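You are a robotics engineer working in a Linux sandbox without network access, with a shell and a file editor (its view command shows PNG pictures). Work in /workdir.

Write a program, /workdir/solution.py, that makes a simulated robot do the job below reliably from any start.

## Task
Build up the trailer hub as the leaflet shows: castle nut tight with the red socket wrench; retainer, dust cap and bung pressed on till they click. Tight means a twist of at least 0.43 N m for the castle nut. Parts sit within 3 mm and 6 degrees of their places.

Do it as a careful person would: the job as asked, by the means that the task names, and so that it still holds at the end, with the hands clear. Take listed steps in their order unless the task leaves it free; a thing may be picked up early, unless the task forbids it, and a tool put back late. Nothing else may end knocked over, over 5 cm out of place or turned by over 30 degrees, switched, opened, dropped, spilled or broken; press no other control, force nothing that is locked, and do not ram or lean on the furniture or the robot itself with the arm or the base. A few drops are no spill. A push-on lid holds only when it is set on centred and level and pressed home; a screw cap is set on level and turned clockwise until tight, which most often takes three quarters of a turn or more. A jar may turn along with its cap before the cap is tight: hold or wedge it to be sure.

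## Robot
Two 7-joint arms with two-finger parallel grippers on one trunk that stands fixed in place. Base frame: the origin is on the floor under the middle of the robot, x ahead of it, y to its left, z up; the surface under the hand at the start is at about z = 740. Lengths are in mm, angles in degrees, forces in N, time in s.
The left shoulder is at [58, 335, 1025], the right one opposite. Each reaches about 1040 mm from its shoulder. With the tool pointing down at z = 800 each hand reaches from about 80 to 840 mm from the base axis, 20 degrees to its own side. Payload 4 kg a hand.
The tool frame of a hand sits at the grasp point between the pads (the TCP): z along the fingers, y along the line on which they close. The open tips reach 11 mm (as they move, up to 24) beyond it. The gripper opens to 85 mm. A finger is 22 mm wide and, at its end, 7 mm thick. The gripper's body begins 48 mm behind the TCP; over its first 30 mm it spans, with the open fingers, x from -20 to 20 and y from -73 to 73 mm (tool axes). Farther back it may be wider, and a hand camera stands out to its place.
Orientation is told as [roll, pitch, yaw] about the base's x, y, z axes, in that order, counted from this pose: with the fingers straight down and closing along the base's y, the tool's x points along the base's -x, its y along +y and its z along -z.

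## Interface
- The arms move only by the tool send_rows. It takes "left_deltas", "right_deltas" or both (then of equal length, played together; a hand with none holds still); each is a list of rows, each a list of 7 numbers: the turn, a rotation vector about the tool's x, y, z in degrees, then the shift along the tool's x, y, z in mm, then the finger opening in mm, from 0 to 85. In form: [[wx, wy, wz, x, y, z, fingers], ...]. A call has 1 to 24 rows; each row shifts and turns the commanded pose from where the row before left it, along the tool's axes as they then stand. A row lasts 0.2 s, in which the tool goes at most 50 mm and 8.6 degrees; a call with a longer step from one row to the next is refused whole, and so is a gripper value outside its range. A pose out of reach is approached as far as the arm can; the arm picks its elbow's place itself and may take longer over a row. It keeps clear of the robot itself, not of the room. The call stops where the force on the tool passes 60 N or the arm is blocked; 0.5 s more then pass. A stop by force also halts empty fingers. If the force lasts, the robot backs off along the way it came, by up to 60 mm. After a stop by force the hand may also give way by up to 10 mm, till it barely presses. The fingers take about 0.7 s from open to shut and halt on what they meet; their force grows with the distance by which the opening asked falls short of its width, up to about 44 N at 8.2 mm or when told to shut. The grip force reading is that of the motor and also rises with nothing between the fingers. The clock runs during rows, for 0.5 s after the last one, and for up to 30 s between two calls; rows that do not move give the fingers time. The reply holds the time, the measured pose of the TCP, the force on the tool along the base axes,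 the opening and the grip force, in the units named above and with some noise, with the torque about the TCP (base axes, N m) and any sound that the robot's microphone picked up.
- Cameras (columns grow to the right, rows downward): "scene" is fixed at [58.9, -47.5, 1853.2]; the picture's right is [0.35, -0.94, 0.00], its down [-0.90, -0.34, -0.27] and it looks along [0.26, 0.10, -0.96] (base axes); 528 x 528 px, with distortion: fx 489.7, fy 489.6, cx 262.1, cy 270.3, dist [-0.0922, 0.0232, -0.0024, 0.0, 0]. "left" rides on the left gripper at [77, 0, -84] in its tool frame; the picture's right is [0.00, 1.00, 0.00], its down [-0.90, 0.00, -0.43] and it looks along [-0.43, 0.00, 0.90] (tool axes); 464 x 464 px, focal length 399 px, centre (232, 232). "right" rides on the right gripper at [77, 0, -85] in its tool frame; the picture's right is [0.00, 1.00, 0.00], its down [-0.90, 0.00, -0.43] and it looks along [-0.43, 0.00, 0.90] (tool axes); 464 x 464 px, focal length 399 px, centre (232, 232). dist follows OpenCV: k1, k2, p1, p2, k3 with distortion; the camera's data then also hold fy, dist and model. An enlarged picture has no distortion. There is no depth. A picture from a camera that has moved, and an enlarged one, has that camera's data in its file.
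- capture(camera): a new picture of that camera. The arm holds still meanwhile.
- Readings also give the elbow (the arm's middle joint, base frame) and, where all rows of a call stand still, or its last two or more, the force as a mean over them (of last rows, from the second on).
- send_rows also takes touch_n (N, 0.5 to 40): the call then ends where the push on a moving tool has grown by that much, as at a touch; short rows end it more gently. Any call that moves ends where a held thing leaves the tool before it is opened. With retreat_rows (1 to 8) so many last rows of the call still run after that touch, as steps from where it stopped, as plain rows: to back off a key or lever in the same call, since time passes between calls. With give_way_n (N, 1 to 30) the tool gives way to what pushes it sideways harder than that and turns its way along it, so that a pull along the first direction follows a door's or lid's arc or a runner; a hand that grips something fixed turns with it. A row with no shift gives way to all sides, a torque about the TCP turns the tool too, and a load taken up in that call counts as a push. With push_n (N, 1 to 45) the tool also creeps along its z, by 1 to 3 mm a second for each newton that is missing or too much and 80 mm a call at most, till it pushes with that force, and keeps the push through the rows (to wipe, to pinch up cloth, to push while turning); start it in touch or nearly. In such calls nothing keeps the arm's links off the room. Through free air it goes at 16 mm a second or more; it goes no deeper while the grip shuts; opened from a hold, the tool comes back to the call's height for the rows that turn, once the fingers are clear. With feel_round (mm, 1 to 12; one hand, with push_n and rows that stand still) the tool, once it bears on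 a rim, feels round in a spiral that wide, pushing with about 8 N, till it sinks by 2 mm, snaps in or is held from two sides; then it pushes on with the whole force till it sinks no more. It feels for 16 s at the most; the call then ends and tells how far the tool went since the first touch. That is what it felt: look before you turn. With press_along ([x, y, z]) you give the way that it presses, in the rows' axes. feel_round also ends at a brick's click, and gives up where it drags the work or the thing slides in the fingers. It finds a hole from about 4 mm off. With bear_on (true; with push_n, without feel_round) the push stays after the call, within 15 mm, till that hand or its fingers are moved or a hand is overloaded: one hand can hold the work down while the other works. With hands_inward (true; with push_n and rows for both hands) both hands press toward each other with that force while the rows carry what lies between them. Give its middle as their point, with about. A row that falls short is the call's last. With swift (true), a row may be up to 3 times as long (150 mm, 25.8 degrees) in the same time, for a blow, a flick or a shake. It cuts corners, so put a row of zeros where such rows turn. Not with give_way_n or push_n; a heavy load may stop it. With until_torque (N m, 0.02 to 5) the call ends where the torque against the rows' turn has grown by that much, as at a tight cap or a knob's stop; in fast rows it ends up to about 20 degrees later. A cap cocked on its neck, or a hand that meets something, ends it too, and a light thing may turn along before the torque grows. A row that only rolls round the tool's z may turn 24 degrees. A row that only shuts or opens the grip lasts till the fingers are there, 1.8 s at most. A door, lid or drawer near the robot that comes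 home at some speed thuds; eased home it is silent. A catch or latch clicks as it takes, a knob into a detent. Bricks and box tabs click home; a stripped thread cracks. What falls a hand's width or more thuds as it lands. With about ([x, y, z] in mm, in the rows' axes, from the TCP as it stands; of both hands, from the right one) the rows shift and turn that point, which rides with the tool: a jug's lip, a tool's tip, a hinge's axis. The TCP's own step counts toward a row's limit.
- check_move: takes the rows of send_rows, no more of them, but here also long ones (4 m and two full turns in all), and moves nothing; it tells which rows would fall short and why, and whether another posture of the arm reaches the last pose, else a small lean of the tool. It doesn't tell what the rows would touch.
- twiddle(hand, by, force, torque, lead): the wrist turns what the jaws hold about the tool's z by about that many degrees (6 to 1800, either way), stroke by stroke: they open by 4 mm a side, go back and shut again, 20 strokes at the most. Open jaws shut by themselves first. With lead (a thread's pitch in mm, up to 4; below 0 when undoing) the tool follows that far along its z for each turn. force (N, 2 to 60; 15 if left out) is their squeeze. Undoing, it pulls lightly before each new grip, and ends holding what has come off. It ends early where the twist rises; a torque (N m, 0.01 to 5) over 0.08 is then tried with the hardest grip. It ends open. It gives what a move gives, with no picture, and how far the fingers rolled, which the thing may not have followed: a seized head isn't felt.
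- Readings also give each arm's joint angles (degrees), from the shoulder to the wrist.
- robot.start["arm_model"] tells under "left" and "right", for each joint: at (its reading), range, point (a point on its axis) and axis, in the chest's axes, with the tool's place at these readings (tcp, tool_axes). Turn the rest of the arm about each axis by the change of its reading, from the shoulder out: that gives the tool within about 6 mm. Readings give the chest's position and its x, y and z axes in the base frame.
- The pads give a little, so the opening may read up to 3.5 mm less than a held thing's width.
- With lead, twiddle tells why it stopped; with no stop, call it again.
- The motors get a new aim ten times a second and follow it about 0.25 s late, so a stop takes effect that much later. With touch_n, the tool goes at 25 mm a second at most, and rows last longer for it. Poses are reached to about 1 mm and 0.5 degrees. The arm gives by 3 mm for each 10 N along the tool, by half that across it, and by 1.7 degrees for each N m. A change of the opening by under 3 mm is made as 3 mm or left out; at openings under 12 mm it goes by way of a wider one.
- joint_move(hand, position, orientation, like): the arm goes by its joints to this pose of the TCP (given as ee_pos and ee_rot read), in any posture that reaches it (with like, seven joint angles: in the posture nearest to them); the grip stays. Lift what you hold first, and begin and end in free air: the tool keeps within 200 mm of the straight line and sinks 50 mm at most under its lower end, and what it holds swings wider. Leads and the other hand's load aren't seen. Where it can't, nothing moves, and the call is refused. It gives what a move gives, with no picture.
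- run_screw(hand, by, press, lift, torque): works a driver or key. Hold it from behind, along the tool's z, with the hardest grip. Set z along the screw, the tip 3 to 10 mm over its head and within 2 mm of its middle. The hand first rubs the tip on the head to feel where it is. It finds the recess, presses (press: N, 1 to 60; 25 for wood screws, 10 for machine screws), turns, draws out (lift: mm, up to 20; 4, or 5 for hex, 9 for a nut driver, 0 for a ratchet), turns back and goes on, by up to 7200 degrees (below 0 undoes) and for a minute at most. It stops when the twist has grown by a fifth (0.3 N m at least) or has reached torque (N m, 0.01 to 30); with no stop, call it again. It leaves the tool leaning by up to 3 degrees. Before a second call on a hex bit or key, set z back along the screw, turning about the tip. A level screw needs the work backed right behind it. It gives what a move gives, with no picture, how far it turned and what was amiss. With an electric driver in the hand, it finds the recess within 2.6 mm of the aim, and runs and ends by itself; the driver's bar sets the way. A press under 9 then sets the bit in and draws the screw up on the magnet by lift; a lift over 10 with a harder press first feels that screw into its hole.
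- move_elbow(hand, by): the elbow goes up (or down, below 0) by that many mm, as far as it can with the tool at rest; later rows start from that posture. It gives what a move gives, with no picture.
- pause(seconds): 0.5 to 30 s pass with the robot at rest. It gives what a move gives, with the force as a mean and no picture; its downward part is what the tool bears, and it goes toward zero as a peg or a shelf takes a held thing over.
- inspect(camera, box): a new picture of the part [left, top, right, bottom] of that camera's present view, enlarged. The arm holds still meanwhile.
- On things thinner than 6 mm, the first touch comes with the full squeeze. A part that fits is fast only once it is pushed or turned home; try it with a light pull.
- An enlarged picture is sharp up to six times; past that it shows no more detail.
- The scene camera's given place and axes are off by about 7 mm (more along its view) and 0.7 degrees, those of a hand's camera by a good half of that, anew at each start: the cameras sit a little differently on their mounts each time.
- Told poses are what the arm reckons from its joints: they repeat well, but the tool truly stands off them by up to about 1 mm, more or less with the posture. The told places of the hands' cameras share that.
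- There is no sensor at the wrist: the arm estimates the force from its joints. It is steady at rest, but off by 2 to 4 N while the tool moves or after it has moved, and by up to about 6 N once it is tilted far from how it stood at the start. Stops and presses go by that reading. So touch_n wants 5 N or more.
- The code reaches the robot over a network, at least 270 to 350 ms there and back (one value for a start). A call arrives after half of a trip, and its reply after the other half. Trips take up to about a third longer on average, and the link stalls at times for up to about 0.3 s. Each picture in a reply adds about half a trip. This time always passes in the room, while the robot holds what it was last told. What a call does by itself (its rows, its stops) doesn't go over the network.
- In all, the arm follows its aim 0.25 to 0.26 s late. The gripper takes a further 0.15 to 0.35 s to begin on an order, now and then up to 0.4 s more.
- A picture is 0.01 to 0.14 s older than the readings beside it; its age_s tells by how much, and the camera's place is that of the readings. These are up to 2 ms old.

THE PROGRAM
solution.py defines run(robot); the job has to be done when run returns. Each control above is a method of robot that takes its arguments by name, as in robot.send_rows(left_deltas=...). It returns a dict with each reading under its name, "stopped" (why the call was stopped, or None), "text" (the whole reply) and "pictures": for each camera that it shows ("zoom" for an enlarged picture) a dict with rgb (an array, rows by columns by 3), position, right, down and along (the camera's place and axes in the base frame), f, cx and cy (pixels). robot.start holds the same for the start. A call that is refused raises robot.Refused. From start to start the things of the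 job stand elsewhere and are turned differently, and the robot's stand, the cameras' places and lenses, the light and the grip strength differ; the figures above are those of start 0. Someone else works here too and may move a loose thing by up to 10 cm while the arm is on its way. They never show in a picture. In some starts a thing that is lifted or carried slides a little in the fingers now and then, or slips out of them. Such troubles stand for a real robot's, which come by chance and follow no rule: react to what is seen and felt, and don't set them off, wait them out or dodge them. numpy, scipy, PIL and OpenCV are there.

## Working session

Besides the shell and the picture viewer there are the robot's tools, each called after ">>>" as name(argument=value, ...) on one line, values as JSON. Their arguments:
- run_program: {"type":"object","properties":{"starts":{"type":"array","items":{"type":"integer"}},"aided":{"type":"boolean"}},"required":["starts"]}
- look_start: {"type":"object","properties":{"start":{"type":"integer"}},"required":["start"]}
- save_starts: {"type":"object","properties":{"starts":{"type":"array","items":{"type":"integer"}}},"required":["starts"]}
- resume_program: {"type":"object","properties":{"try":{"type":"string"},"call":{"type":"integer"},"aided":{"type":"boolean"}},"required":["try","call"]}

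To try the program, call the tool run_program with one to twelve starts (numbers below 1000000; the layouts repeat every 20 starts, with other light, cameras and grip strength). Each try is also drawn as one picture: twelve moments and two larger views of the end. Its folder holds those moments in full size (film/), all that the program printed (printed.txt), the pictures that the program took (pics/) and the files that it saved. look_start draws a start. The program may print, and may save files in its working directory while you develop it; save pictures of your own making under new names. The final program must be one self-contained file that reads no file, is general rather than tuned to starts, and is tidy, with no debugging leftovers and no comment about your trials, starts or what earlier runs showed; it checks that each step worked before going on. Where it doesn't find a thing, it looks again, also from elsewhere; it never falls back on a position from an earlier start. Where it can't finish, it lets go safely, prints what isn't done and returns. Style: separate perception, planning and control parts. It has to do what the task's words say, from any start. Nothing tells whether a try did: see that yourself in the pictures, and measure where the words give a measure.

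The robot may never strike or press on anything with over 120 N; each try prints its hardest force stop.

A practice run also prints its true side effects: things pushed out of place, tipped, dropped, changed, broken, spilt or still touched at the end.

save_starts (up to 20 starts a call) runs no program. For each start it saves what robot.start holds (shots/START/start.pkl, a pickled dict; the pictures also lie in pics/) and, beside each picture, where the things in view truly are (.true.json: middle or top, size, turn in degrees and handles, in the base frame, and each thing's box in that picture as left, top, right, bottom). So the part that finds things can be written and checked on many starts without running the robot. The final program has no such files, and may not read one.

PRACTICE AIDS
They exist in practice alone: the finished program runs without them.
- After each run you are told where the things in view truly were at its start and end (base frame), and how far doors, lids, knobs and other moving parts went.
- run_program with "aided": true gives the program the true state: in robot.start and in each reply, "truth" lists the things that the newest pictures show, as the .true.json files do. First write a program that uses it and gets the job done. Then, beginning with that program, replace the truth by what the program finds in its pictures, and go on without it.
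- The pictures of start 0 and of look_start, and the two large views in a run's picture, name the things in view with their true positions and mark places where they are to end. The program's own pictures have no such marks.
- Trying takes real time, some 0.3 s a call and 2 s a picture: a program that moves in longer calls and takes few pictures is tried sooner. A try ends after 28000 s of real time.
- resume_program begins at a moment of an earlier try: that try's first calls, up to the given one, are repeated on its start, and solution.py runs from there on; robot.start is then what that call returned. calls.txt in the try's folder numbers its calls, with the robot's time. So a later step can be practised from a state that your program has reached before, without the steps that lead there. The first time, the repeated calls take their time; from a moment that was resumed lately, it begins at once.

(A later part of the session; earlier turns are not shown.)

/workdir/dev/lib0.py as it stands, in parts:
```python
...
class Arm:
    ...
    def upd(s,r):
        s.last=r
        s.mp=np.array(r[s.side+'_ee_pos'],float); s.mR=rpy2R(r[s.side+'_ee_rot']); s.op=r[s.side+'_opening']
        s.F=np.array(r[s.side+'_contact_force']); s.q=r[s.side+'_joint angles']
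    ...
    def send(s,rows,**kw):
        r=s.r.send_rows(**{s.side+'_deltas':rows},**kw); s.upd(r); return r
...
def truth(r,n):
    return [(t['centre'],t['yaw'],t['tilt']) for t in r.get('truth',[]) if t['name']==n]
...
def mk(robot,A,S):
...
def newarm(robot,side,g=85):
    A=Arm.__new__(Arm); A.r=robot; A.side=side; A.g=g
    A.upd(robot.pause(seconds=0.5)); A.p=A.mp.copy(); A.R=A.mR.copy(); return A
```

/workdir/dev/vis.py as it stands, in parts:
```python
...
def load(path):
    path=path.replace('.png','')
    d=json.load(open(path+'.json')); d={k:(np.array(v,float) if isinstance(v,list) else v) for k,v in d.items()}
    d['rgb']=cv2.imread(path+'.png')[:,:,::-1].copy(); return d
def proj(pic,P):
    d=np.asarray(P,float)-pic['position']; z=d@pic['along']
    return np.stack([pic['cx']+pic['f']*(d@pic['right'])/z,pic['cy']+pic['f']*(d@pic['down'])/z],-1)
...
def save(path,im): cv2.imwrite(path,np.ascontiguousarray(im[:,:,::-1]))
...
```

View /workdir/pics/m.png

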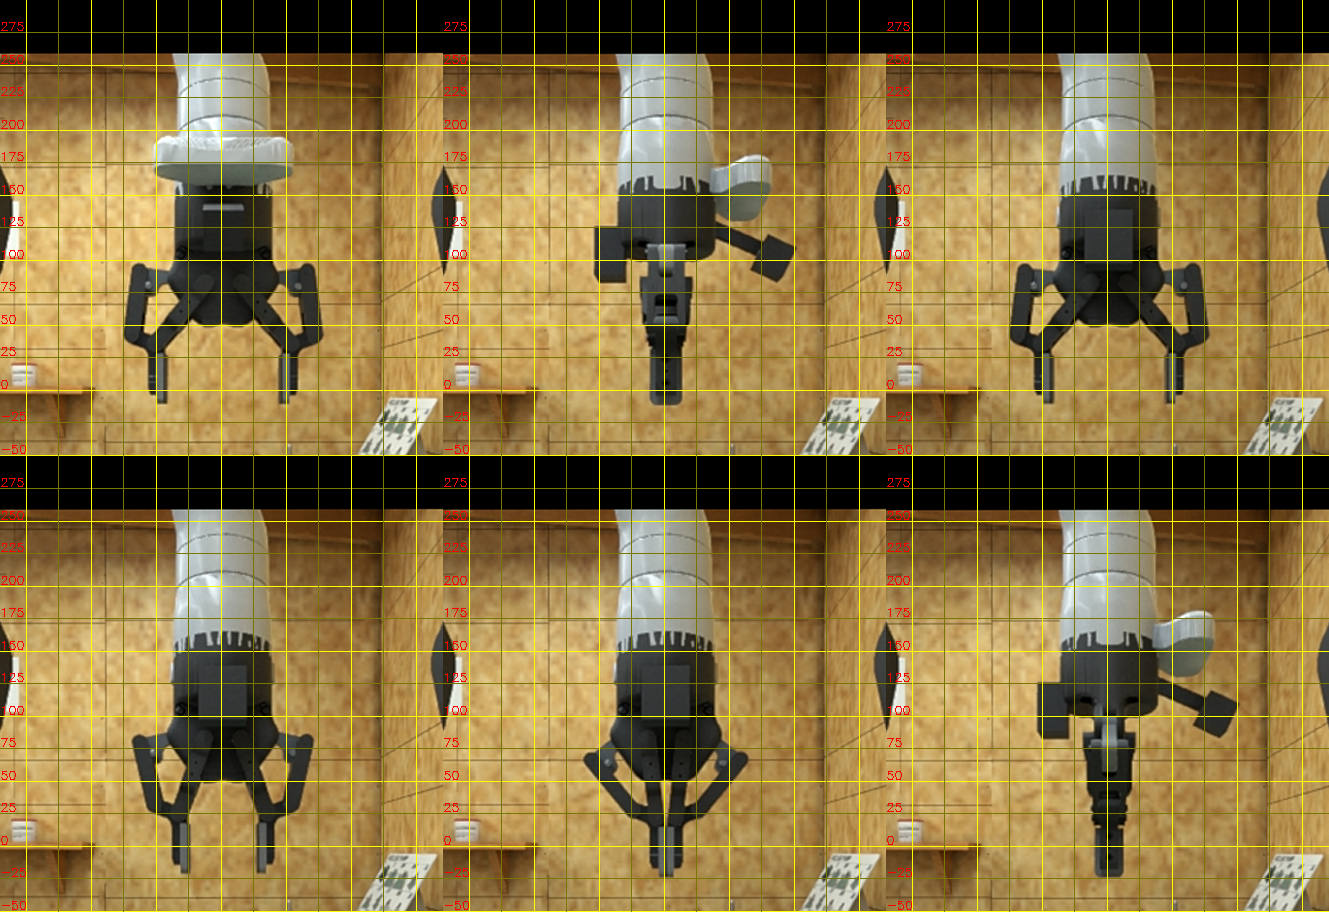

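>>> run_program(starts=[100,121,142,163,185,207,228,249,271,292,314,338], aided=true)

```text
start 100: the program ran to its end; ended at 156 s after 81 calls; force stops 0; side effects: none; picture: runs/021_start100/film.png
truly, at the start (base frame, mm): grease seal middle [603.0, 178.0, 744.0], turned 43.0 degrees; large bearing middle [652.0, 421.0, 747.0], turned 26.0 degrees; hub casting middle [384.0, 294.0, 775.0], turned -169.0 degrees; small bearing middle [600.0, 302.0, 747.0], turned -155.0 degrees; spindle washer middle [370.0, 10.0, 760.0], turned -90.0 degrees; castle nut middle [279.0, 25.0, 747.0], turned 102.0 degrees; nut retainer middle [296.0, -225.0, 746.0], turned 55.0 degrees; dust cap middle [341.0, 103.0, 759.0], turned -121.0 degrees; rubber bung middle [514.0, 10.0, 747.0], turned -176.0 degrees; red socket wrench middle [552.0, -115.0, 779.0], turned -115.0 degrees
truly, at the end (base frame, mm): grease seal middle [603.0, 178.0, 744.0], turned 43.0 degrees; large bearing middle [652.0, 421.0, 747.0], turned 26.0 degrees; hub casting middle [384.0, 294.0, 775.0], turned -169.0 degrees; small bearing middle [600.0, 302.0, 747.0], turned -155.0 degrees; spindle washer middle [370.0, 10.0, 760.0], turned -90.0 degrees; castle nut middle [279.0, 25.0, 747.0], turned 102.0 degrees; nut retainer middle [296.0, -225.0, 746.0], turned 55.0 degrees; dust cap middle [341.0, 103.0, 759.0], turned -121.0 degrees; rubber bung middle [514.0, 10.0, 747.0], turned -176.0 degrees

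start 121: the program ran to its end; ended at 152 s after 80 calls; force stops 0; side effects: none; picture: runs/021_start121/film.png
truly, at the start (base frame, mm): grease seal middle [427.0, 334.0, 744.0], turned 51.0 degrees; large bearing middle [388.0, 157.0, 747.0], turned 66.0 degrees; hub casting middle [513.0, 179.0, 775.0], turned -5.0 degrees; small bearing middle [632.0, 407.0, 747.0], turned -15.0 degrees; spindle washer middle [470.0, -90.0, 760.0], turned -90.0 degrees; castle nut middle [719.0, 1.0, 747.0], turned 129.0 degrees; nut retainer middle [448.0, -8.0, 746.0], turned 52.0 degrees; dust cap middle [584.0, -230.0, 759.0], turned 29.0 degrees; rubber bung middle [516.0, -372.0, 747.0], turned 126.0 degrees; red socket wrench middle [694.0, -319.0, 779.0], turned -114.0 degrees
truly, at the end (base frame, mm): grease seal middle [427.0, 334.0, 744.0], turned 51.0 degrees; large bearing middle [388.0, 157.0, 747.0], turned 66.0 degrees; hub casting middle [513.0, 179.0, 775.0], turned -5.0 degrees; small bearing middle [632.0, 407.0, 747.0], turned -15.0 degrees; spindle washer middle [470.0, -90.0, 760.0], turned -90.0 degrees; castle nut middle [719.0, 1.0, 747.0], turned 129.0 degrees; nut retainer middle [448.0, -8.0, 746.0], turned 52.0 degrees; dust cap middle [584.0, -230.0, 759.0], turned 29.0 degrees; rubber bung middle [516.0, -372.0, 747.0], turned 126.0 degrees
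left [719.   1. 960.] 33 0.0 err 69.8 yaw 38.9 [21.8, 70.6, -27.0, 1.1, 26.8, 108.2, 118.8]  ['left hand out of reach, approached as far as the arm can: row 9 (row 9: joint 4 at its end (1 is at the shoulder); short by 28.0 mm and 2.0 degrees)'] t 84.5
left [719.   1. 915.] 33 0.0 err 73.6 yaw 38.1 [22.4, 71.1, -26.9, 1.1, 26.7, 107.4, 119.0]  ['left hand out of reach, approached as far as the arm can: row 1 (row 1: joint 4 at its end (1 is at the shoulder); short by 32.0 mm and 2.0 degrees)'] t 85.7
left [ 704.2   61.7 1040. ] 38 -0.200001624630198 err 77.2 yaw 38.1 [21.4, 68.5, -27.3, 5.8, 26.3, 105.4, 117.7]  ['left hand out of reach, approached as far as the arm can: row 1 (row 1: joint 4 at its end (1 is at the shoulder); short by 33.0 mm and 0.0 degrees)'] t 88.5

start 142: the program ran to its end; ended at 141 s after 80 calls; force stops 0; side effects: none; picture: runs/021_start142/film.png
truly, at the start (base frame, mm): grease seal middle [420.0, 236.0, 744.0], turned -170.0 degrees; large bearing middle [283.0, 174.0, 747.0], turned 13.0 degrees; hub casting middle [425.0, 386.0, 775.0], turned -27.0 degrees; small bearing middle [291.0, 406.0, 747.0], turned 40.0 degrees; spindle washer middle [320.0, -90.0, 760.0], turned -90.0 degrees; castle nut middle [402.0, -62.0, 747.0], turned 33.0 degrees; nut retainer middle [269.0, -192.0, 746.0], turned -75.0 degrees; dust cap middle [303.0, -290.0, 759.0], turned 9.0 degrees; rubber bung middle [481.0, -131.0, 747.0], turned -53.0 degrees; red socket wrench middle [495.0, -286.0, 779.0], turned -102.0 degrees; trailer hub leaflet middle [750.0, 37.0, 873.0], turned -105.0 degrees
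truly, at the end (base frame, mm): grease seal middle [420.0, 236.0, 744.0], turned -170.0 degrees; large bearing middle [283.0, 174.0, 747.0], turned 13.0 degrees; hub casting middle [425.0, 386.0, 775.0], turned -27.0 degrees; small bearing middle [291.0, 406.0, 747.0], turned 40.0 degrees; spindle washer middle [320.0, -90.0, 760.0], turned -90.0 degrees; castle nut middle [402.0, -62.0, 747.0], turned 33.0 degrees; nut retainer middle [269.0, -192.0, 746.0], turned -75.0 degrees; dust cap middle [303.0, -290.0, 759.0], turned 9.0 degrees; rubber bung middle [481.0, -131.0, 747.0], turned -53.0 degrees; red socket wrench middle [495.0, -286.0, 779.0], turned -102.0 degrees

start 163: the program ran to its end; ended at 150 s after 80 calls; force stops 0; side effects: none; picture: runs/021_start163/film.png
truly, at the start (base frame, mm): grease seal middle [371.0, 58.0, 744.0], turned 30.0 degrees; large bearing middle [605.0, 149.0, 747.0], turned -60.0 degrees; hub casting middle [461.0, 200.0, 775.0], turned 21.0 degrees; small bearing middle [483.0, 354.0, 747.0], turned -139.0 degrees; spindle washer middle [420.0, -140.0, 760.0], turned -90.0 degrees; castle nut middle [358.0, -87.0, 747.0], turned 48.0 degrees; nut retainer middle [510.0, -236.0, 746.0], turned 118.0 degrees; dust cap middle [386.0, -253.0, 759.0], turned 164.0 degrees; rubber bung middle [617.0, -194.0, 747.0], turned -100.0 degrees; red socket wrench middle [597.0, -336.0, 779.0], turned -107.0 degrees
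truly, at the end (base frame, mm): grease seal middle [371.0, 58.0, 744.0], turned 30.0 degrees; large bearing middle [605.0, 149.0, 747.0], turned -60.0 degrees; hub casting middle [461.0, 200.0, 775.0], turned 21.0 degrees; small bearing middle [483.0, 354.0, 747.0], turned -139.0 degrees; spindle washer middle [420.0, -140.0, 760.0], turned -90.0 degrees; castle nut middle [358.0, -87.0, 747.0], turned 48.0 degrees; nut retainer middle [510.0, -236.0, 746.0], turned 118.0 degrees; dust cap middle [386.0, -253.0, 759.0], turned 164.0 degrees; rubber bung middle [617.0, -194.0, 747.0], turned -100.0 degrees; red socket wrench middle [597.0, -336.0, 779.0], turned -107.0 degrees

start 185: the program ran to its end; ended at 143 s after 80 calls; force stops 0; side effects: none; picture: runs/021_start185/film.png
truly, at the start (base frame, mm): grease seal middle [305.0, 168.0, 744.0], turned -99.0 degrees; large bearing middle [272.0, 343.0, 747.0], turned 162.0 degrees; hub casting middle [459.0, 186.0, 775.0], turned 55.0 degrees; small bearing middle [350.0, 325.0, 747.0], turned -85.0 degrees; spindle washer middle [320.0, -140.0, 760.0], turned -90.0 degrees; castle nut middle [580.0, 5.0, 747.0], turned 58.0 degrees; nut retainer middle [471.0, -163.0, 746.0], turned 110.0 degrees; dust cap middle [299.0, -274.0, 759.0], turned -4.0 degrees; rubber bung middle [544.0, -67.0, 747.0], turned 47.0 degrees; red socket wrench middle [564.0, -317.0, 779.0], turned -89.0 degrees; trailer hub leaflet middle [744.0, 8.0, 873.0], turned -85.0 degrees
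truly, at the end (base frame, mm): grease seal middle [305.0, 168.0, 744.0], turned -99.0 degrees; large bearing middle [272.0, 343.0, 747.0], turned 162.0 degrees; hub casting middle [459.0, 186.0, 775.0], turned 55.0 degrees; small bearing middle [350.0, 325.0, 747.0], turned -85.0 degrees; spindle washer middle [320.0, -140.0, 760.0], turned -90.0 degrees; castle nut middle [580.0, 5.0, 747.0], turned 58.0 degrees; nut retainer middle [471.0, -163.0, 746.0], turned 110.0 degrees; dust cap middle [299.0, -274.0, 759.0], turned -4.0 degrees; rubber bung middle [544.0, -67.0, 747.0], turned 47.0 degrees; red socket wrench middle [564.0, -317.0, 779.0], turned -89.0 degrees

start 207: the program ran to its end; ended at 151 s after 80 calls; force stops 0; side effects: none; picture: runs/021_start207/film.png
truly, at the start (base frame, mm): grease seal middle [332.0, -4.0, 744.0], turned -108.0 degrees; large bearing middle [403.0, 82.0, 747.0], turned -60.0 degrees; hub casting middle [538.0, 218.0, 775.0], turned 77.0 degrees; small bearing middle [404.0, 272.0, 747.0], turned 67.0 degrees; spindle washer middle [370.0, -190.0, 760.0], turned -90.0 degrees; castle nut middle [620.0, -114.0, 747.0], turned 34.0 degrees; nut retainer middle [436.0, -322.0, 746.0], turned -72.0 degrees; dust cap middle [374.0, -427.0, 759.0], turned 113.0 degrees; rubber bung middle [307.0, -105.0, 747.0], turned 136.0 degrees; red socket wrench middle [531.0, -262.0, 779.0], turned -124.0 degrees
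truly, at the end (base frame, mm): grease seal middle [332.0, -4.0, 744.0], turned -108.0 degrees; large bearing middle [403.0, 82.0, 747.0], turned -60.0 degrees; hub casting middle [538.0, 218.0, 775.0], turned 77.0 degrees; small bearing middle [404.0, 272.0, 747.0], turned 67.0 degrees; spindle washer middle [370.0, -190.0, 760.0], turned -90.0 degrees; castle nut middle [620.0, -114.0, 747.0], turned 34.0 degrees; nut retainer middle [436.0, -322.0, 746.0], turned -72.0 degrees; dust cap middle [374.0, -427.0, 759.0], turned 113.0 degrees; rubber bung middle [307.0, -105.0, 747.0], turned 136.0 degrees

start 228: the program ran to its end; ended at 146 s after 80 calls; force stops 0; side effects: none; picture: runs/021_start228/film.png
truly, at the start (base frame, mm): grease seal middle [393.0, 391.0, 744.0], turned 26.0 degrees; large bearing middle [437.0, 79.0, 747.0], turned 171.0 degrees; hub casting middle [613.0, 269.0, 775.0], turned -44.0 degrees; small bearing middle [581.0, 98.0, 747.0], turned 35.0 degrees; spindle washer middle [420.0, -190.0, 760.0], turned -90.0 degrees; castle nut middle [543.0, -192.0, 747.0], turned -25.0 degrees; nut retainer middle [436.0, -291.0, 746.0], turned 5.0 degrees; dust cap middle [673.0, -107.0, 759.0], turned 62.0 degrees; rubber bung middle [550.0, -442.0, 747.0], turned -129.0 degrees; red socket wrench middle [476.0, -413.0, 779.0], turned -83.0 degrees
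truly, at the end (base frame, mm): grease seal middle [393.0, 391.0, 744.0], turned 26.0 degrees; large bearing middle [437.0, 79.0, 747.0], turned 171.0 degrees; hub casting middle [613.0, 269.0, 775.0], turned -44.0 degrees; small bearing middle [581.0, 98.0, 747.0], turned 35.0 degrees; spindle washer middle [420.0, -190.0, 760.0], turned -90.0 degrees; castle nut middle [543.0, -192.0, 747.0], turned -25.0 degrees; nut retainer middle [436.0, -291.0, 746.0], turned 5.0 degrees; dust cap middle [673.0, -107.0, 759.0], turned 62.0 degrees; rubber bung middle [550.0, -442.0, 747.0], turned -129.0 degrees; red socket wrench middle [476.0, -413.0, 779.0], turned -83.0 degrees
right [564.24 -29.32 990.  ] -149 0.0 err 42.2 yaw -151.6 [175.4, -57.2, 95.2, 66.8, 57.7, 98.1, -34.7]  ['right hand out of reach, approached as far as the arm can: row 13 (row 13: joint 1 at its end (1 is at the shoulder); short by 43.0 mm and 3.0 degrees)'] t 88.8
right [564.24 -29.32 950.  ] -149 0.0 err 60.5 yaw -151.6 [175.7, -57.5, 95.5, 66.7, 57.9, 97.9, -34.7]  ['right hand out of reach, approached as far as the arm can: row 1 (row 1: joint 1 at its end (1 is at the shoulder); short by 28.0 mm and 1.0 degrees)'] t 89.9
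right [494.97 -30.68 950.  ] -29 0.0 err 16.8 yaw -50.8 [175.4, -59.4, 93.3, 78.3, 59.7, 92.0, 55.5]  ['right hand out of reach, approached as far as the arm can: row 14 (row 14: joint 1 at its end (1 is at the shoulder); short by 8.0 mm and 9.0 degrees)'] t 94.5
right [ 673. -107.  960.] -40 0.0 err 27.9 yaw -51.4 [175.3, -67.0, 92.8, 50.2, 70.3, 102.4, 81.5]  ['right hand out of reach, approached as far as the arm can: row 16 (row 16: joint 1 at its end (1 is at the shoulder); short by 9.0 mm and 4.0 degrees)'] t 127.5
right [ 673. -107.  880.] -40 0.0 err 70.6 yaw -50.1 [175.4, -69.3, 90.2, 50.5, 73.7, 102.8, 82.2]  ['right hand out of reach, approached as far as the arm can: row 1 (row 1: joint 1 at its end (1 is at the shoulder); short by 28.0 mm and 4.0 degrees)'] t 128.5
right [ 655.1 -122.5  960. ] -50 0.0 err 6.5 yaw -50.1 [175.5, -68.7, 90.1, 49.4, 73.5, 103.5, 83.0]  ['right hand out of reach, approached as far as the arm can: row 1 (row 1: joint 1 at its end (1 is at the shoulder); short by 7.0 mm and 1.0 degrees)'] t 130.0

start 249: the program ran to its end; ended at 146 s after 81 calls; force stops 0; side effects: none; picture: runs/021_start249/film.png
truly, at the start (base frame, mm): grease seal middle [554.0, 64.0, 744.0], turned 62.0 degrees; large bearing middle [380.0, 5.0, 747.0], turned 30.0 degrees; hub casting middle [571.0, 206.0, 775.0], turned 38.0 degrees; small bearing middle [372.0, 248.0, 747.0], turned 147.0 degrees; spindle washer middle [420.0, -240.0, 760.0], turned -90.0 degrees; castle nut middle [396.0, -78.0, 747.0], turned -15.0 degrees; nut retainer middle [340.0, -107.0, 746.0], turned -63.0 degrees; dust cap middle [646.0, -177.0, 759.0], turned 90.0 degrees; rubber bung middle [558.0, -237.0, 747.0], turned 178.0 degrees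; red socket wrench middle [581.0, -462.0, 779.0], turned -51.0 degrees
truly, at the end (base frame, mm): grease seal middle [554.0, 64.0, 744.0], turned 62.0 degrees; large bearing middle [380.0, 5.0, 747.0], turned 30.0 degrees; hub casting middle [571.0, 206.0, 775.0], turned 38.0 degrees; small bearing middle [372.0, 248.0, 747.0], turned 147.0 degrees; spindle washer middle [420.0, -240.0, 760.0], turned -90.0 degrees; castle nut middle [396.0, -78.0, 747.0], turned -15.0 degrees; nut retainer middle [340.0, -107.0, 746.0], turned -63.0 degrees; dust cap middle [646.0, -177.0, 759.0], turned 90.0 degrees; rubber bung middle [558.0, -237.0, 747.0], turned 178.0 degrees; red socket wrench middle [581.0, -462.0, 779.0], turned -51.0 degrees

start 271: the program ran to its end; ended at 159 s after 80 calls; force stops 0; side effects: none; picture: runs/021_start271/film.png
truly, at the start (base frame, mm): grease seal middle [412.0, 87.0, 744.0], turned -69.0 degrees; large bearing middle [461.0, 203.0, 747.0], turned -106.0 degrees; hub casting middle [682.0, 248.0, 775.0], turned 178.0 degrees; small bearing middle [549.0, 336.0, 747.0], turned -60.0 degrees; spindle washer middle [470.0, -140.0, 760.0], turned -90.0 degrees; castle nut middle [653.0, -280.0, 747.0], turned -138.0 degrees; nut retainer middle [422.0, -1.0, 746.0], turned -35.0 degrees; dust cap middle [622.0, -138.0, 759.0], turned 19.0 degrees; rubber bung middle [491.0, 45.0, 747.0], turned 106.0 degrees; red socket wrench middle [569.0, -262.0, 779.0], turned -86.0 degrees
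truly, at the end (base frame, mm): grease seal middle [412.0, 87.0, 744.0], turned -69.0 degrees; large bearing middle [461.0, 203.0, 747.0], turned -106.0 degrees; hub casting middle [682.0, 248.0, 775.0], turned 178.0 degrees; small bearing middle [549.0, 336.0, 747.0], turned -60.0 degrees; spindle washer middle [470.0, -140.0, 760.0], turned -90.0 degrees; castle nut middle [653.0, -280.0, 747.0], turned -138.0 degrees; nut retainer middle [422.0, -1.0, 746.0], turned -35.0 degrees; dust cap middle [622.0, -138.0, 759.0], turned 19.0 degrees; rubber bung middle [491.0, 45.0, 747.0], turned 106.0 degrees

start 292: the program ran to its end; ended at 145 s after 81 calls; force stops 0; side effects: none; picture: runs/021_start292/film.png
truly, at the start (base frame, mm): grease seal middle [516.0, 313.0, 744.0], turned 94.0 degrees; large bearing middle [345.0, 93.0, 747.0], turned -172.0 degrees; hub casting middle [538.0, 497.0, 775.0], turned 84.0 degrees; small bearing middle [319.0, 322.0, 747.0], turned -125.0 degrees; spindle washer middle [370.0, 10.0, 760.0], turned -90.0 degrees; castle nut middle [470.0, -136.0, 747.0], turned -129.0 degrees; nut retainer middle [442.0, -47.0, 746.0], turned 40.0 degrees; dust cap middle [583.0, 48.0, 759.0], turned 121.0 degrees; rubber bung middle [529.0, -57.0, 747.0], turned -55.0 degrees; red socket wrench middle [503.0, -239.0, 779.0], turned -90.0 degrees
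truly, at the end (base frame, mm): grease seal middle [516.0, 313.0, 744.0], turned 94.0 degrees; large bearing middle [345.0, 93.0, 747.0], turned -172.0 degrees; hub casting middle [538.0, 497.0, 775.0], turned 84.0 degrees; small bearing middle [319.0, 322.0, 747.0], turned -125.0 degrees; spindle washer middle [370.0, 10.0, 760.0], turned -90.0 degrees; castle nut middle [470.0, -136.0, 747.0], turned -129.0 degrees; nut retainer middle [442.0, -47.0, 746.0], turned 40.0 degrees; dust cap middle [583.0, 48.0, 759.0], turned 121.0 degrees; rubber bung middle [529.0, -57.0, 747.0], turned -55.0 degrees

start 314: the program ran to its end; ended at 147 s after 80 calls; force stops 0; side effects: none; picture: runs/021_start314/film.png
truly, at the start (base frame, mm): grease seal middle [338.0, 186.0, 744.0], turned 111.0 degrees; large bearing middle [389.0, 264.0, 747.0], turned -82.0 degrees; hub casting middle [522.0, 335.0, 775.0], turned -10.0 degrees; small bearing middle [375.0, 504.0, 747.0], turned -94.0 degrees; spindle washer middle [370.0, -40.0, 760.0], turned -90.0 degrees; castle nut middle [565.0, 56.0, 747.0], turned 16.0 degrees; nut retainer middle [523.0, -29.0, 746.0], turned 0.0 degrees; dust cap middle [343.0, 79.0, 759.0], turned -4.0 degrees; rubber bung middle [519.0, -83.0, 747.0], turned -55.0 degrees; red socket wrench middle [482.0, -251.0, 779.0], turned -65.0 degrees; trailer hub leaflet middle [741.0, 211.0, 873.0], turned -81.0 degrees
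truly, at the end (base frame, mm): grease seal middle [338.0, 186.0, 744.0], turned 111.0 degrees; large bearing middle [389.0, 264.0, 747.0], turned -82.0 degrees; hub casting middle [522.0, 335.0, 775.0], turned -10.0 degrees; small bearing middle [375.0, 504.0, 747.0], turned -94.0 degrees; spindle washer middle [370.0, -40.0, 760.0], turned -90.0 degrees; castle nut middle [565.0, 56.0, 747.0], turned 16.0 degrees; nut retainer middle [523.0, -29.0, 746.0], turned 0.0 degrees; dust cap middle [343.0, 79.0, 759.0], turned -4.0 degrees; rubber bung middle [519.0, -83.0, 747.0], turned -55.0 degrees; red socket wrench middle [482.0, -251.0, 779.0], turned -65.0 degrees
left [565.  56. 960.] 31 0.0 err 8.6 yaw 33.7 [175.6, -63.5, 91.4, 67.7, 64.6, 98.4, 81.4]  ['left hand out of reach, approached as far as the arm can: row 22 (row 22: joint 1 at its end (1 is at the shoulder); short by 9.0 mm and 3.0 degrees)'] t 86.5
left [565.  56. 960.] 31 0.0 err 45.7 yaw 31.5 [175.3, -67.9, 91.8, 71.6, 68.4, 94.8, 80.9]  ['left hand out of reach, approached as far as the arm can: row 1 (row 1: joint 1 at its end (1 is at the shoulder); short by 45.0 mm and 0.0 degrees)'] t 89.5

start 338: the program ran to its end; ended at 152 s after 81 calls; force stops 0; side effects: none; picture: runs/021_start338/film.png
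truly, at the start (base frame, mm): grease seal middle [299.0, 479.0, 744.0], turned -147.0 degrees; large bearing middle [494.0, 236.0, 747.0], turned -153.0 degrees; hub casting middle [486.0, 393.0, 775.0], turned -80.0 degrees; small bearing middle [283.0, 103.0, 747.0], turned 3.0 degrees; spindle washer middle [320.0, -40.0, 760.0], turned -90.0 degrees; castle nut middle [519.0, -125.0, 747.0], turned 104.0 degrees; nut retainer middle [314.0, -116.0, 746.0], turned 91.0 degrees; dust cap middle [277.0, 31.0, 759.0], turned 81.0 degrees; rubber bung middle [502.0, -4.0, 747.0], turned 123.0 degrees; red socket wrench middle [456.0, -158.0, 779.0], turned -81.0 degrees; trailer hub leaflet middle [749.0, -22.0, 873.0], turned -84.0 degrees
truly, at the end (base frame, mm): grease seal middle [299.0, 479.0, 744.0], turned -147.0 degrees; large bearing middle [494.0, 236.0, 747.0], turned -153.0 degrees; hub casting middle [486.0, 393.0, 775.0], turned -80.0 degrees; small bearing middle [283.0, 103.0, 747.0], turned 3.0 degrees; spindle washer middle [320.0, -40.0, 760.0], turned -90.0 degrees; castle nut middle [519.0, -125.0, 747.0], turned 104.0 degrees; nut retainer middle [314.0, -116.0, 746.0], turned 91.0 degrees; dust cap middle [277.0, 31.0, 759.0], turned 81.0 degrees; rubber bung middle [502.0, -4.0, 747.0], turned 123.0 degrees
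```

```bash
cd /workdir; ls runs | tail -12; cat runs/021*/printed.txt | cut -c1-200
```

```text
021_start100
021_start121
021_start142
021_start163
021_start185
021_start207
021_start228
021_start249
021_start271
021_start292
021_start314
021_start338
left [719.   1. 960.] 33 0.0 err 69.8 yaw 38.9 [21.8, 70.6, -27.0, 1.1, 26.8, 108.2, 118.8]  ['left hand out of reach, approached as far as the arm can: row 9 (row 9: joint 4 at its end (1 is at the s
left [719.   1. 915.] 33 0.0 err 73.6 yaw 38.1 [22.4, 71.1, -26.9, 1.1, 26.7, 107.4, 119.0]  ['left hand out of reach, approached as far as the arm can: row 1 (row 1: joint 4 at its end (1 is at the s
left [ 704.2   61.7 1040. ] 38 -0.200001624630198 err 77.2 yaw 38.1 [21.4, 68.5, -27.3, 5.8, 26.3, 105.4, 117.7]  ['left hand out of reach, approached as far as the arm can: row 1 (row 1: joint 4 at i
right [564.24 -29.32 990.  ] -149 0.0 err 42.2 yaw -151.6 [175.4, -57.2, 95.2, 66.8, 57.7, 98.1, -34.7]  ['right hand out of reach, approached as far as the arm can: row 13 (row 13: joint 1 at its end
right [564.24 -29.32 950.  ] -149 0.0 err 60.5 yaw -151.6 [175.7, -57.5, 95.5, 66.7, 57.9, 97.9, -34.7]  ['right hand out of reach, approached as far as the arm can: row 1 (row 1: joint 1 at its end (
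right [494.97 -30.68 950.  ] -29 0.0 err 16.8 yaw -50.8 [175.4, -59.4, 93.3, 78.3, 59.7, 92.0, 55.5]  ['right hand out of reach, approached as far as the arm can: row 14 (row 14: joint 1 at its end (1
right [ 673. -107.  960.] -40 0.0 err 27.9 yaw -51.4 [175.3, -67.0, 92.8, 50.2, 70.3, 102.4, 81.5]  ['right hand out of reach, approached as far as the arm can: row 16 (row 16: joint 1 at its end (1 i
right [ 673. -107.  880.] -40 0.0 err 70.6 yaw -50.1 [175.4, -69.3, 90.2, 50.5, 73.7, 102.8, 82.2]  ['right hand out of reach, approached as far as the arm can: row 1 (row 1: joint 1 at its end (1 is 
right [ 655.1 -122.5  960. ] -50 0.0 err 6.5 yaw -50.1 [175.5, -68.7, 90.1, 49.4, 73.5, 103.5, 83.0]  ['right hand out of reach, approached as far as the arm can: row 1 (row 1: joint 1 at its end (1 i
left [565.  56. 960.] 31 0.0 err 8.6 yaw 33.7 [175.6, -63.5, 91.4, 67.7, 64.6, 98.4, 81.4]  ['left hand out of reach, approached as far as the arm can: row 22 (row 22: joint 1 at its end (1 is at the 
left [565.  56. 960.] 31 0.0 err 45.7 yaw 31.5 [175.3, -67.9, 91.8, 71.6, 68.4, 94.8, 80.9]  ['left hand out of reach, approached as far as the arm can: row 1 (row 1: joint 1 at its end (1 is at the s
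```

```bash
cd /workdir; cat > /tmp/sv.py <<'EOF'
import sys,pickle,glob; sys.path.insert(0,'dev')
from vis import *
rows=[]
for f in sorted(glob.glob('runs/021*/log.pkl'))[int(sys.argv[1]):int(sys.argv[2])]:
    d=pickle.load(open(f,'rb'))
    rows.append(np.hstack([cv2.resize(i['pic']['rgb'],(380,380),interpolation=cv2.INTER_AREA) for i in d['log'] if i['tag']=='survey']))
save('pics/m.png',np.vstack(rows))
EOF
python3 /tmp/sv.py 0 4
```

```text
(no output)
```

View /workdir/pics/m.png

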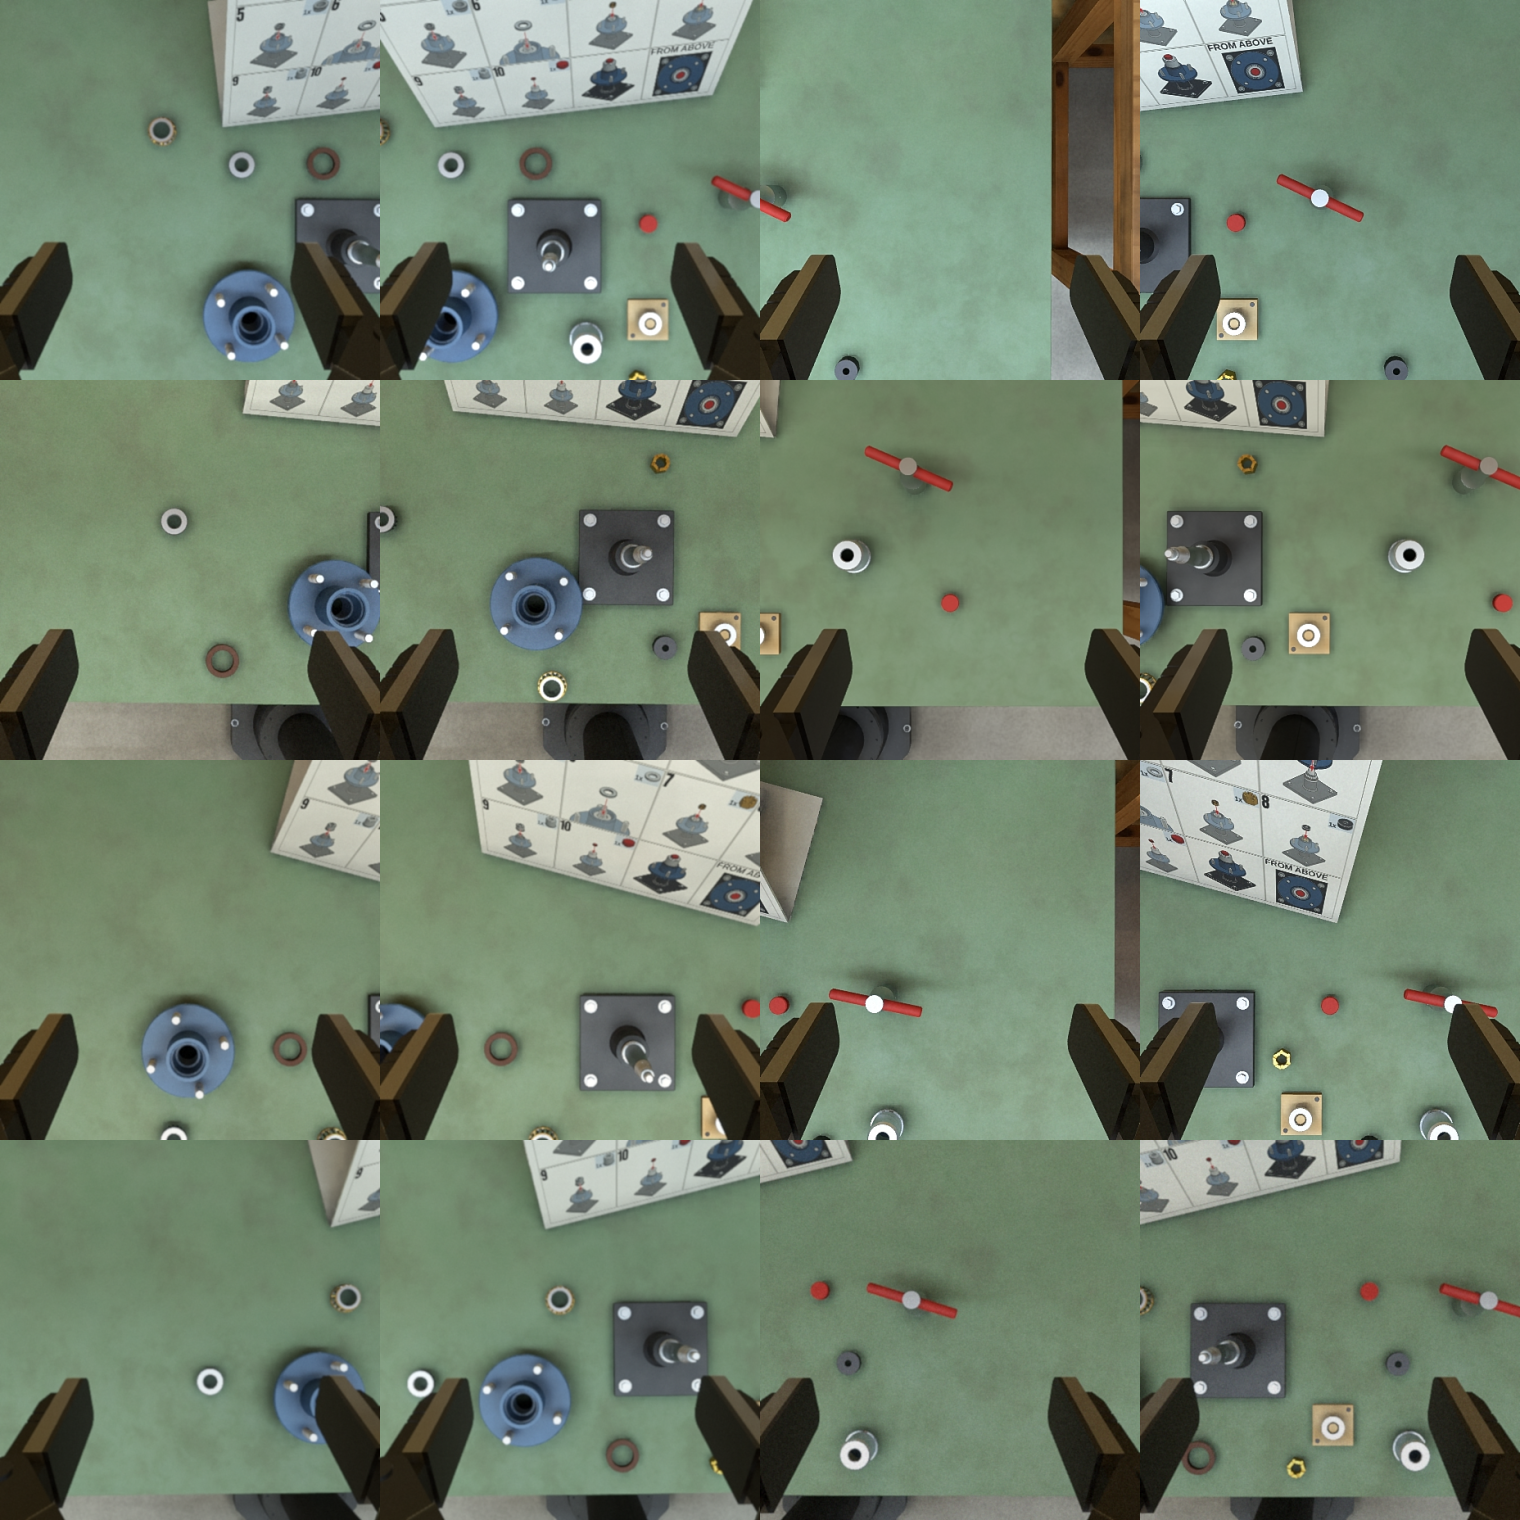

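```bash
cd /workdir; cat > /tmp/cl.py <<'EOF'
import sys,pickle,glob; sys.path.insert(0,'dev')
from vis import *
names=['grease seal','large bearing','hub casting','small bearing','spindle washer','castle nut','nut retainer','dust cap','rubber bung','red socket wrench']
rows=[]
for f in sorted(glob.glob('runs/021*/log.pkl'))[int(sys.argv[1]):int(sys.argv[2])]:
    d=pickle.load(open(f,'rb')); by={i['name']:i for i in d['log'] if i['tag']=='close'}
    tip=[i for i in d['log'] if i['tag']=='tip'][0]
    rows.append(np.hstack([cv2.resize(by[n]['pic']['rgb'],(170,170),interpolation=cv2.INTER_AREA) if n in by else np.zeros((170,170,3),np.uint8) for n in names]+[cv2.resize(tip['pic']['rgb'],(170,170),interpolation=cv2.INTER_AREA)]))
save('pics/m.png',np.vstack(rows))
EOF
python3 /tmp/cl.py 0 8
```

```text
(no output)
```

View /workdir/pics/m.png

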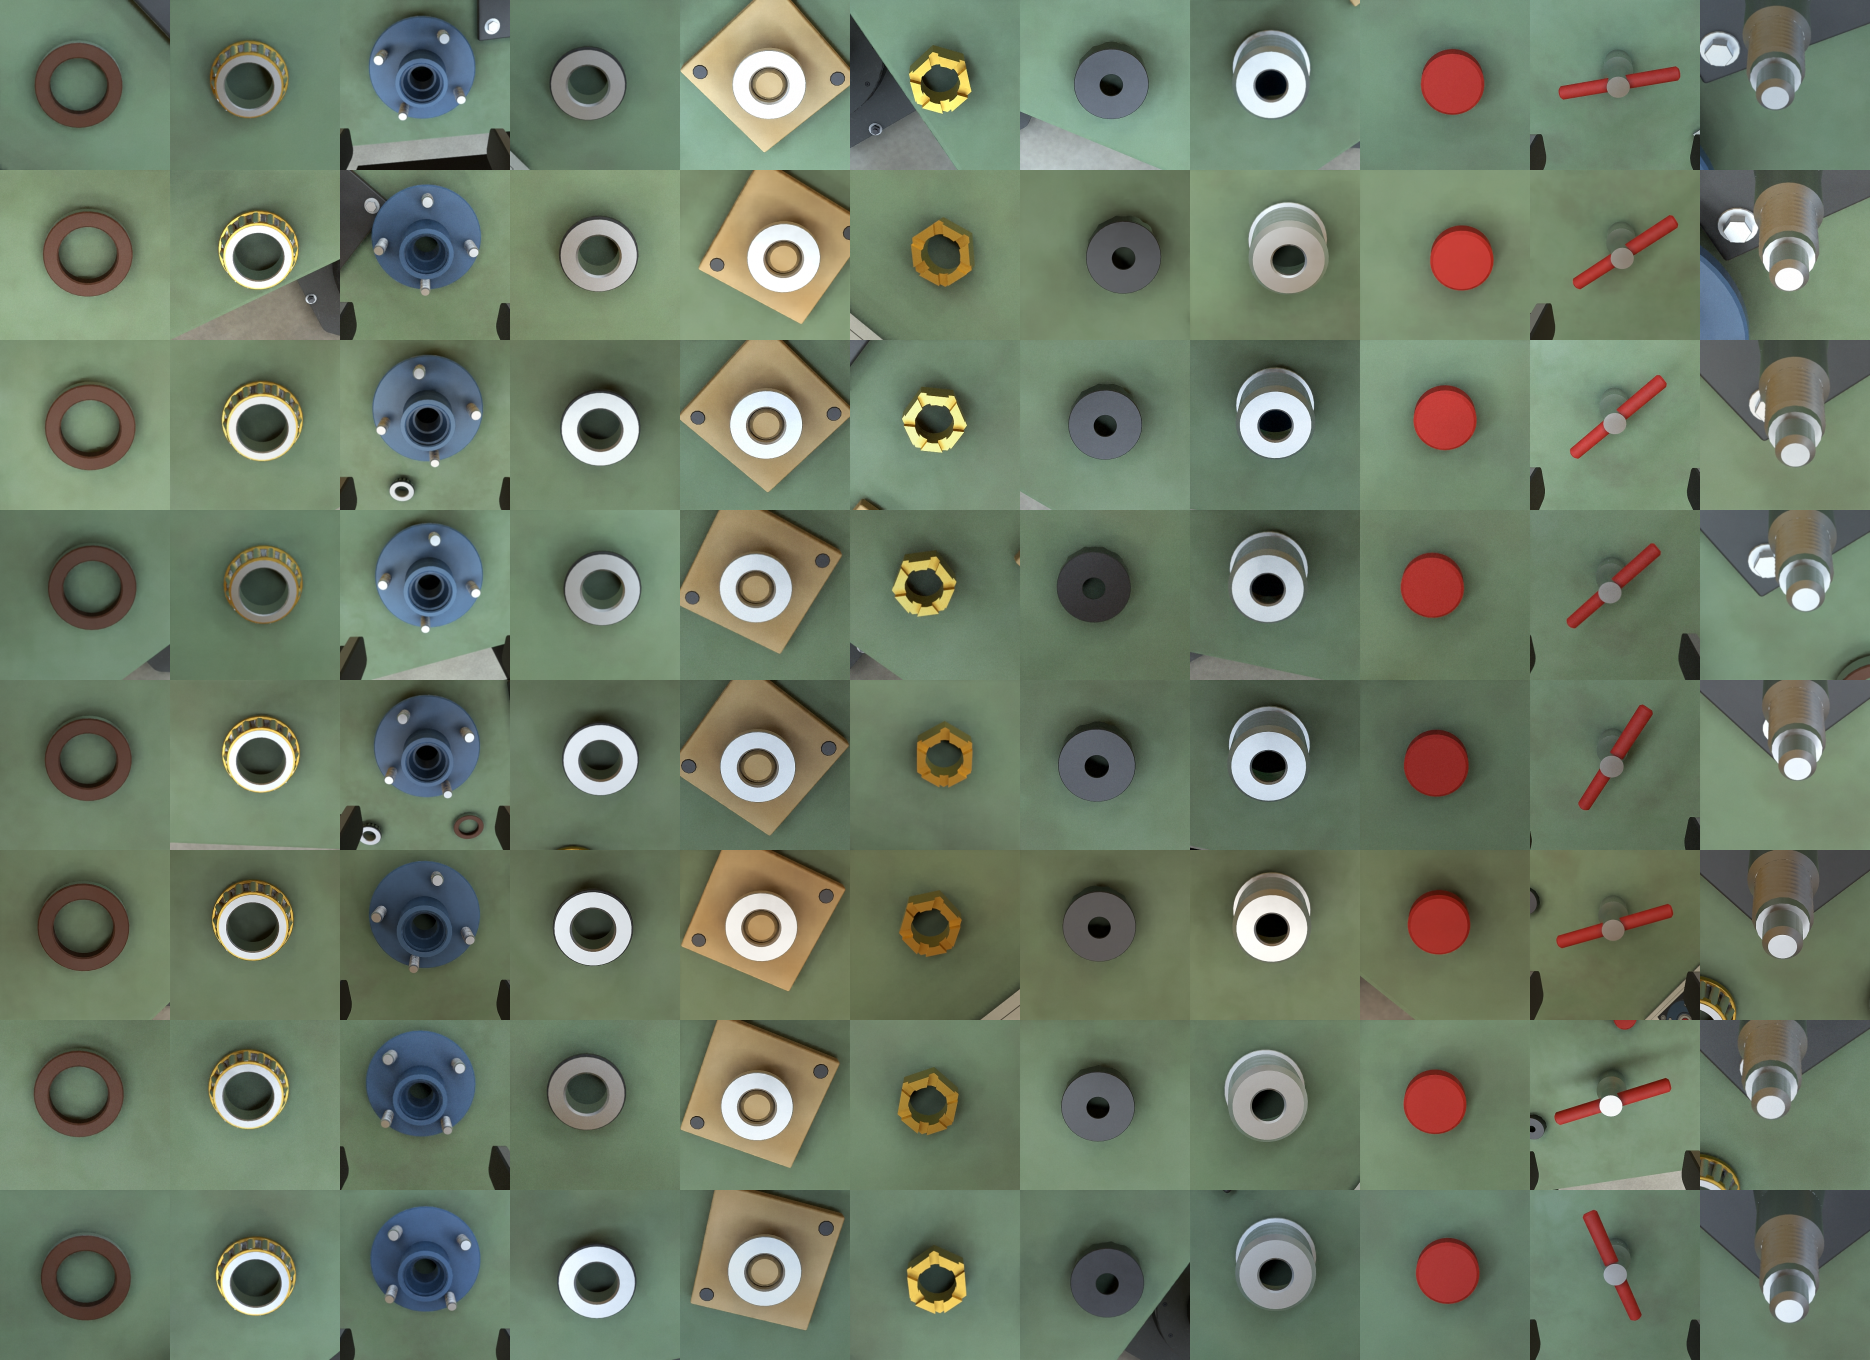

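```bash
cd /workdir; cat > /tmp/col.py <<'EOF'
import sys,pickle,glob; sys.path.insert(0,'dev')
from vis import *
np.set_printoptions(precision=2,suppress=True,linewidth=200)
Z={'grease seal':[('brown',20,21.5,748)],'large bearing':[('metalL',14.7,15.7,755),('cage',19,20.5,748)],'small bearing':[('metalS',14,16,755)],'spindle washer':[('metalW',12,13.5,762),('wood',21,24,758)],'castle nut':[('gold',10,11,754)],'nut retainer':[('ret',10,13,752)],'dust cap':[('metalC',13,16,778),('hole',0,3,778)],'rubber bung':[('red',0,7,754)],'hub casting':[('blue',36,42,773)],'red socket wrench':[('metalT',0,6,818)]}
D={}; tabs=[]
def chroma(rgb):
    l=np.log(cv2.GaussianBlur(rgb.astype(np.float32),(0,0),0.7)+8); return np.stack([l[...,0]-l[...,1],l[...,2]-l[...,1],l[...,1]],-1)
for f in sorted(glob.glob('runs/021*/log.pkl')):
    d=pickle.load(open(f,'rb'))
    for it in d['log']:
        if it['tag'] not in('survey','calib'): continue
        pic=it['pic']; c=chroma(pic['rgb']); g=(c[...,0]<-0.03)&(c[...,1]<-0.03)&(c[...,2]>4)
        t=np.median(c[g],0); tabs.append(t); n=c-t
        D.setdefault('table',[]).append(n[g][::200])
        D.setdefault('finger',[]).append(n[400:440,10:30].reshape(-1,3)[::20])
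        T=dict(d['T']); T['plate']=dict(centre=[*d['S'],750])
        for name,tt in T.items():
            for lab,r0,r1,z in Z.get(name,[('plate',45,55,750)] if name=='plate' else []):
                C=np.array([*tt['centre'][:2],z]); u=proj(pic,C)
                if not(30<u[0]<434 and 30<u[1]<(280 if abs(u[0]-232)>90 else 434)): continue
                a=np.linspace(0,6.28,24); best=None
                for dx in range(-7,8):
                  for dy in range(-7,8):
                    Q=C+[dx,dy,0]+np.concatenate([np.stack([r*np.cos(a),r*np.sin(a),0*a],-1) for r in(r0,r1)])
                    q=np.clip(proj(pic,Q).astype(int),0,463); v=n[q[:,1],q[:,0]]
                    s=np.minimum(np.hypot(v[:,0],v[:,1]),0.2).mean()-0.0003*np.hypot(dx,dy)
                    if best is None or s>best[0]: best=(s,v)
                D.setdefault(lab,[]).append(np.median(best[1],0)[None])
print('table abs',np.percentile(tabs,[0,10,50,90,100],axis=0).T)
for k,v in D.items():
    v=np.concatenate(v); print(k,len(v),*np.percentile(v,[1,10,50,90,99],axis=0).T)
EOF
python3 /tmp/col.py
```

```text
table abs [[-0.22 -0.2  -0.16 -0.11 -0.07]
 [-0.3  -0.26 -0.21 -0.16 -0.15]
 [ 4.67  4.78  4.94  5.04  5.27]]
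table 85742 [-0.03 -0.02 -0.    0.02  0.12] [-0.04 -0.02  0.    0.03  0.14] [-0.63 -0.16 -0.    0.11  0.2 ]
finger 4800 [0.11 0.15 0.22 0.36 0.41] [-0.35 -0.26  0.02  0.15  0.21] [-2.36 -1.78 -1.32 -0.85 -0.34]
brown 31 [0.39 0.4  0.42 0.48 0.5 ] [-0.01  0.01  0.06  0.08  0.09] [-0.74 -0.72 -0.57 -0.5  -0.45]
metalL 24 [0.1  0.11 0.15 0.19 0.26] [0.04 0.16 0.19 0.24 0.25] [-0.03  0.15  0.5   0.65  0.73]
cage 26 [0.13 0.16 0.19 0.21 0.26] [-0.21 -0.18 -0.11 -0.02  0.01] [-0.32 -0.28 -0.07  0.23  0.29]
blue 24 [-0.11 -0.1  -0.05 -0.03 -0.03] [0.39 0.4  0.43 0.47 0.47] [-0.59 -0.51 -0.37 -0.25 -0.17]
metalS 15 [0.11 0.12 0.14 0.18 0.26] [0.03 0.18 0.22 0.24 0.25] [-0.01  0.14  0.46  0.63  0.65]
metalC 24 [0.09 0.11 0.16 0.21 0.25] [0.04 0.12 0.2  0.25 0.29] [0.05 0.12 0.42 0.59 0.69]
hole 24 [-0.27  0.04  0.19  0.28  0.31] [-0.5  -0.05  0.17  0.29  0.4 ] [-2.29 -1.71 -1.02  0.32  0.64]
red 43 [1.09 1.12 1.17 1.28 1.33] [0.03 0.06 0.12 0.14 0.15] [-0.99 -0.9  -0.74 -0.66 -0.62]
plate 88 [0.11 0.11 0.13 0.16 0.17] [0.19 0.2  0.23 0.24 0.25] [-0.78 -0.73 -0.46 -0.32 -0.3 ]
metalT 14 [0.12 0.12 0.14 0.21 0.96] [0.14 0.17 0.22 0.25 0.26] [-0.68  0.09  0.41  0.57  0.68]
metalW 21 [0.1  0.11 0.15 0.26 0.27] [-0.04 -0.01  0.2   0.24  0.26] [0.09 0.23 0.51 0.55 0.63]
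wood 21 [0.27 0.27 0.27 0.28 0.3 ] [-0.08 -0.07 -0.06 -0.04 -0.03] [0.12 0.13 0.17 0.21 0.23]
gold 54 [0.18 0.21 0.35 0.45 0.48] [-0.78 -0.65 -0.49 -0.32 -0.21] [-0.66 -0.34 -0.13  0.44  0.55]
ret 23 [0.11 0.12 0.13 0.16 0.24] [0.12 0.23 0.25 0.27 0.27] [-0.85 -0.71 -0.36 -0.21 -0.15]
```

```bash
cd /workdir; cat dev/lib0.py > solution.py; cat >> solution.py <<'EOF'
def run(robot):
    A=newarm(robot,'right',0)
    S=np.array([530.9,-0.74,0]); 
    tr,pick,look=mk(robot,A,S)
    def st(r):
        t=robot.capture(camera='right'); print(A.mp,r['right_ee_rot'],A.F,r['right_moment'][2],A.op,r['stopped'],truth(t,'red socket wrench'),truth(t,'castle nut'),truth(t,'hub casting'))
    for i in range(4):
        r=A.send([[0,0,5.,0,0,0,0]]*10,until_torque=0.9); st(r)
        if r['stopped']: break
    r=robot.pause(seconds=1); A.upd(r); st(r)
    for i in range(6):
        r=A.send([[0,0,2.5,0,0,0,0]]*2); st(r)
        if r['right_moment'][2]>1.6: break
    for i in range(3):
        r=A.send([[0,0,-2.5,0,0,0,0]]); st(r)
    r=A.send([[0,0,0,0,0,-5,0]]*7); st(r)
EOF
```

```text
(no output)
```

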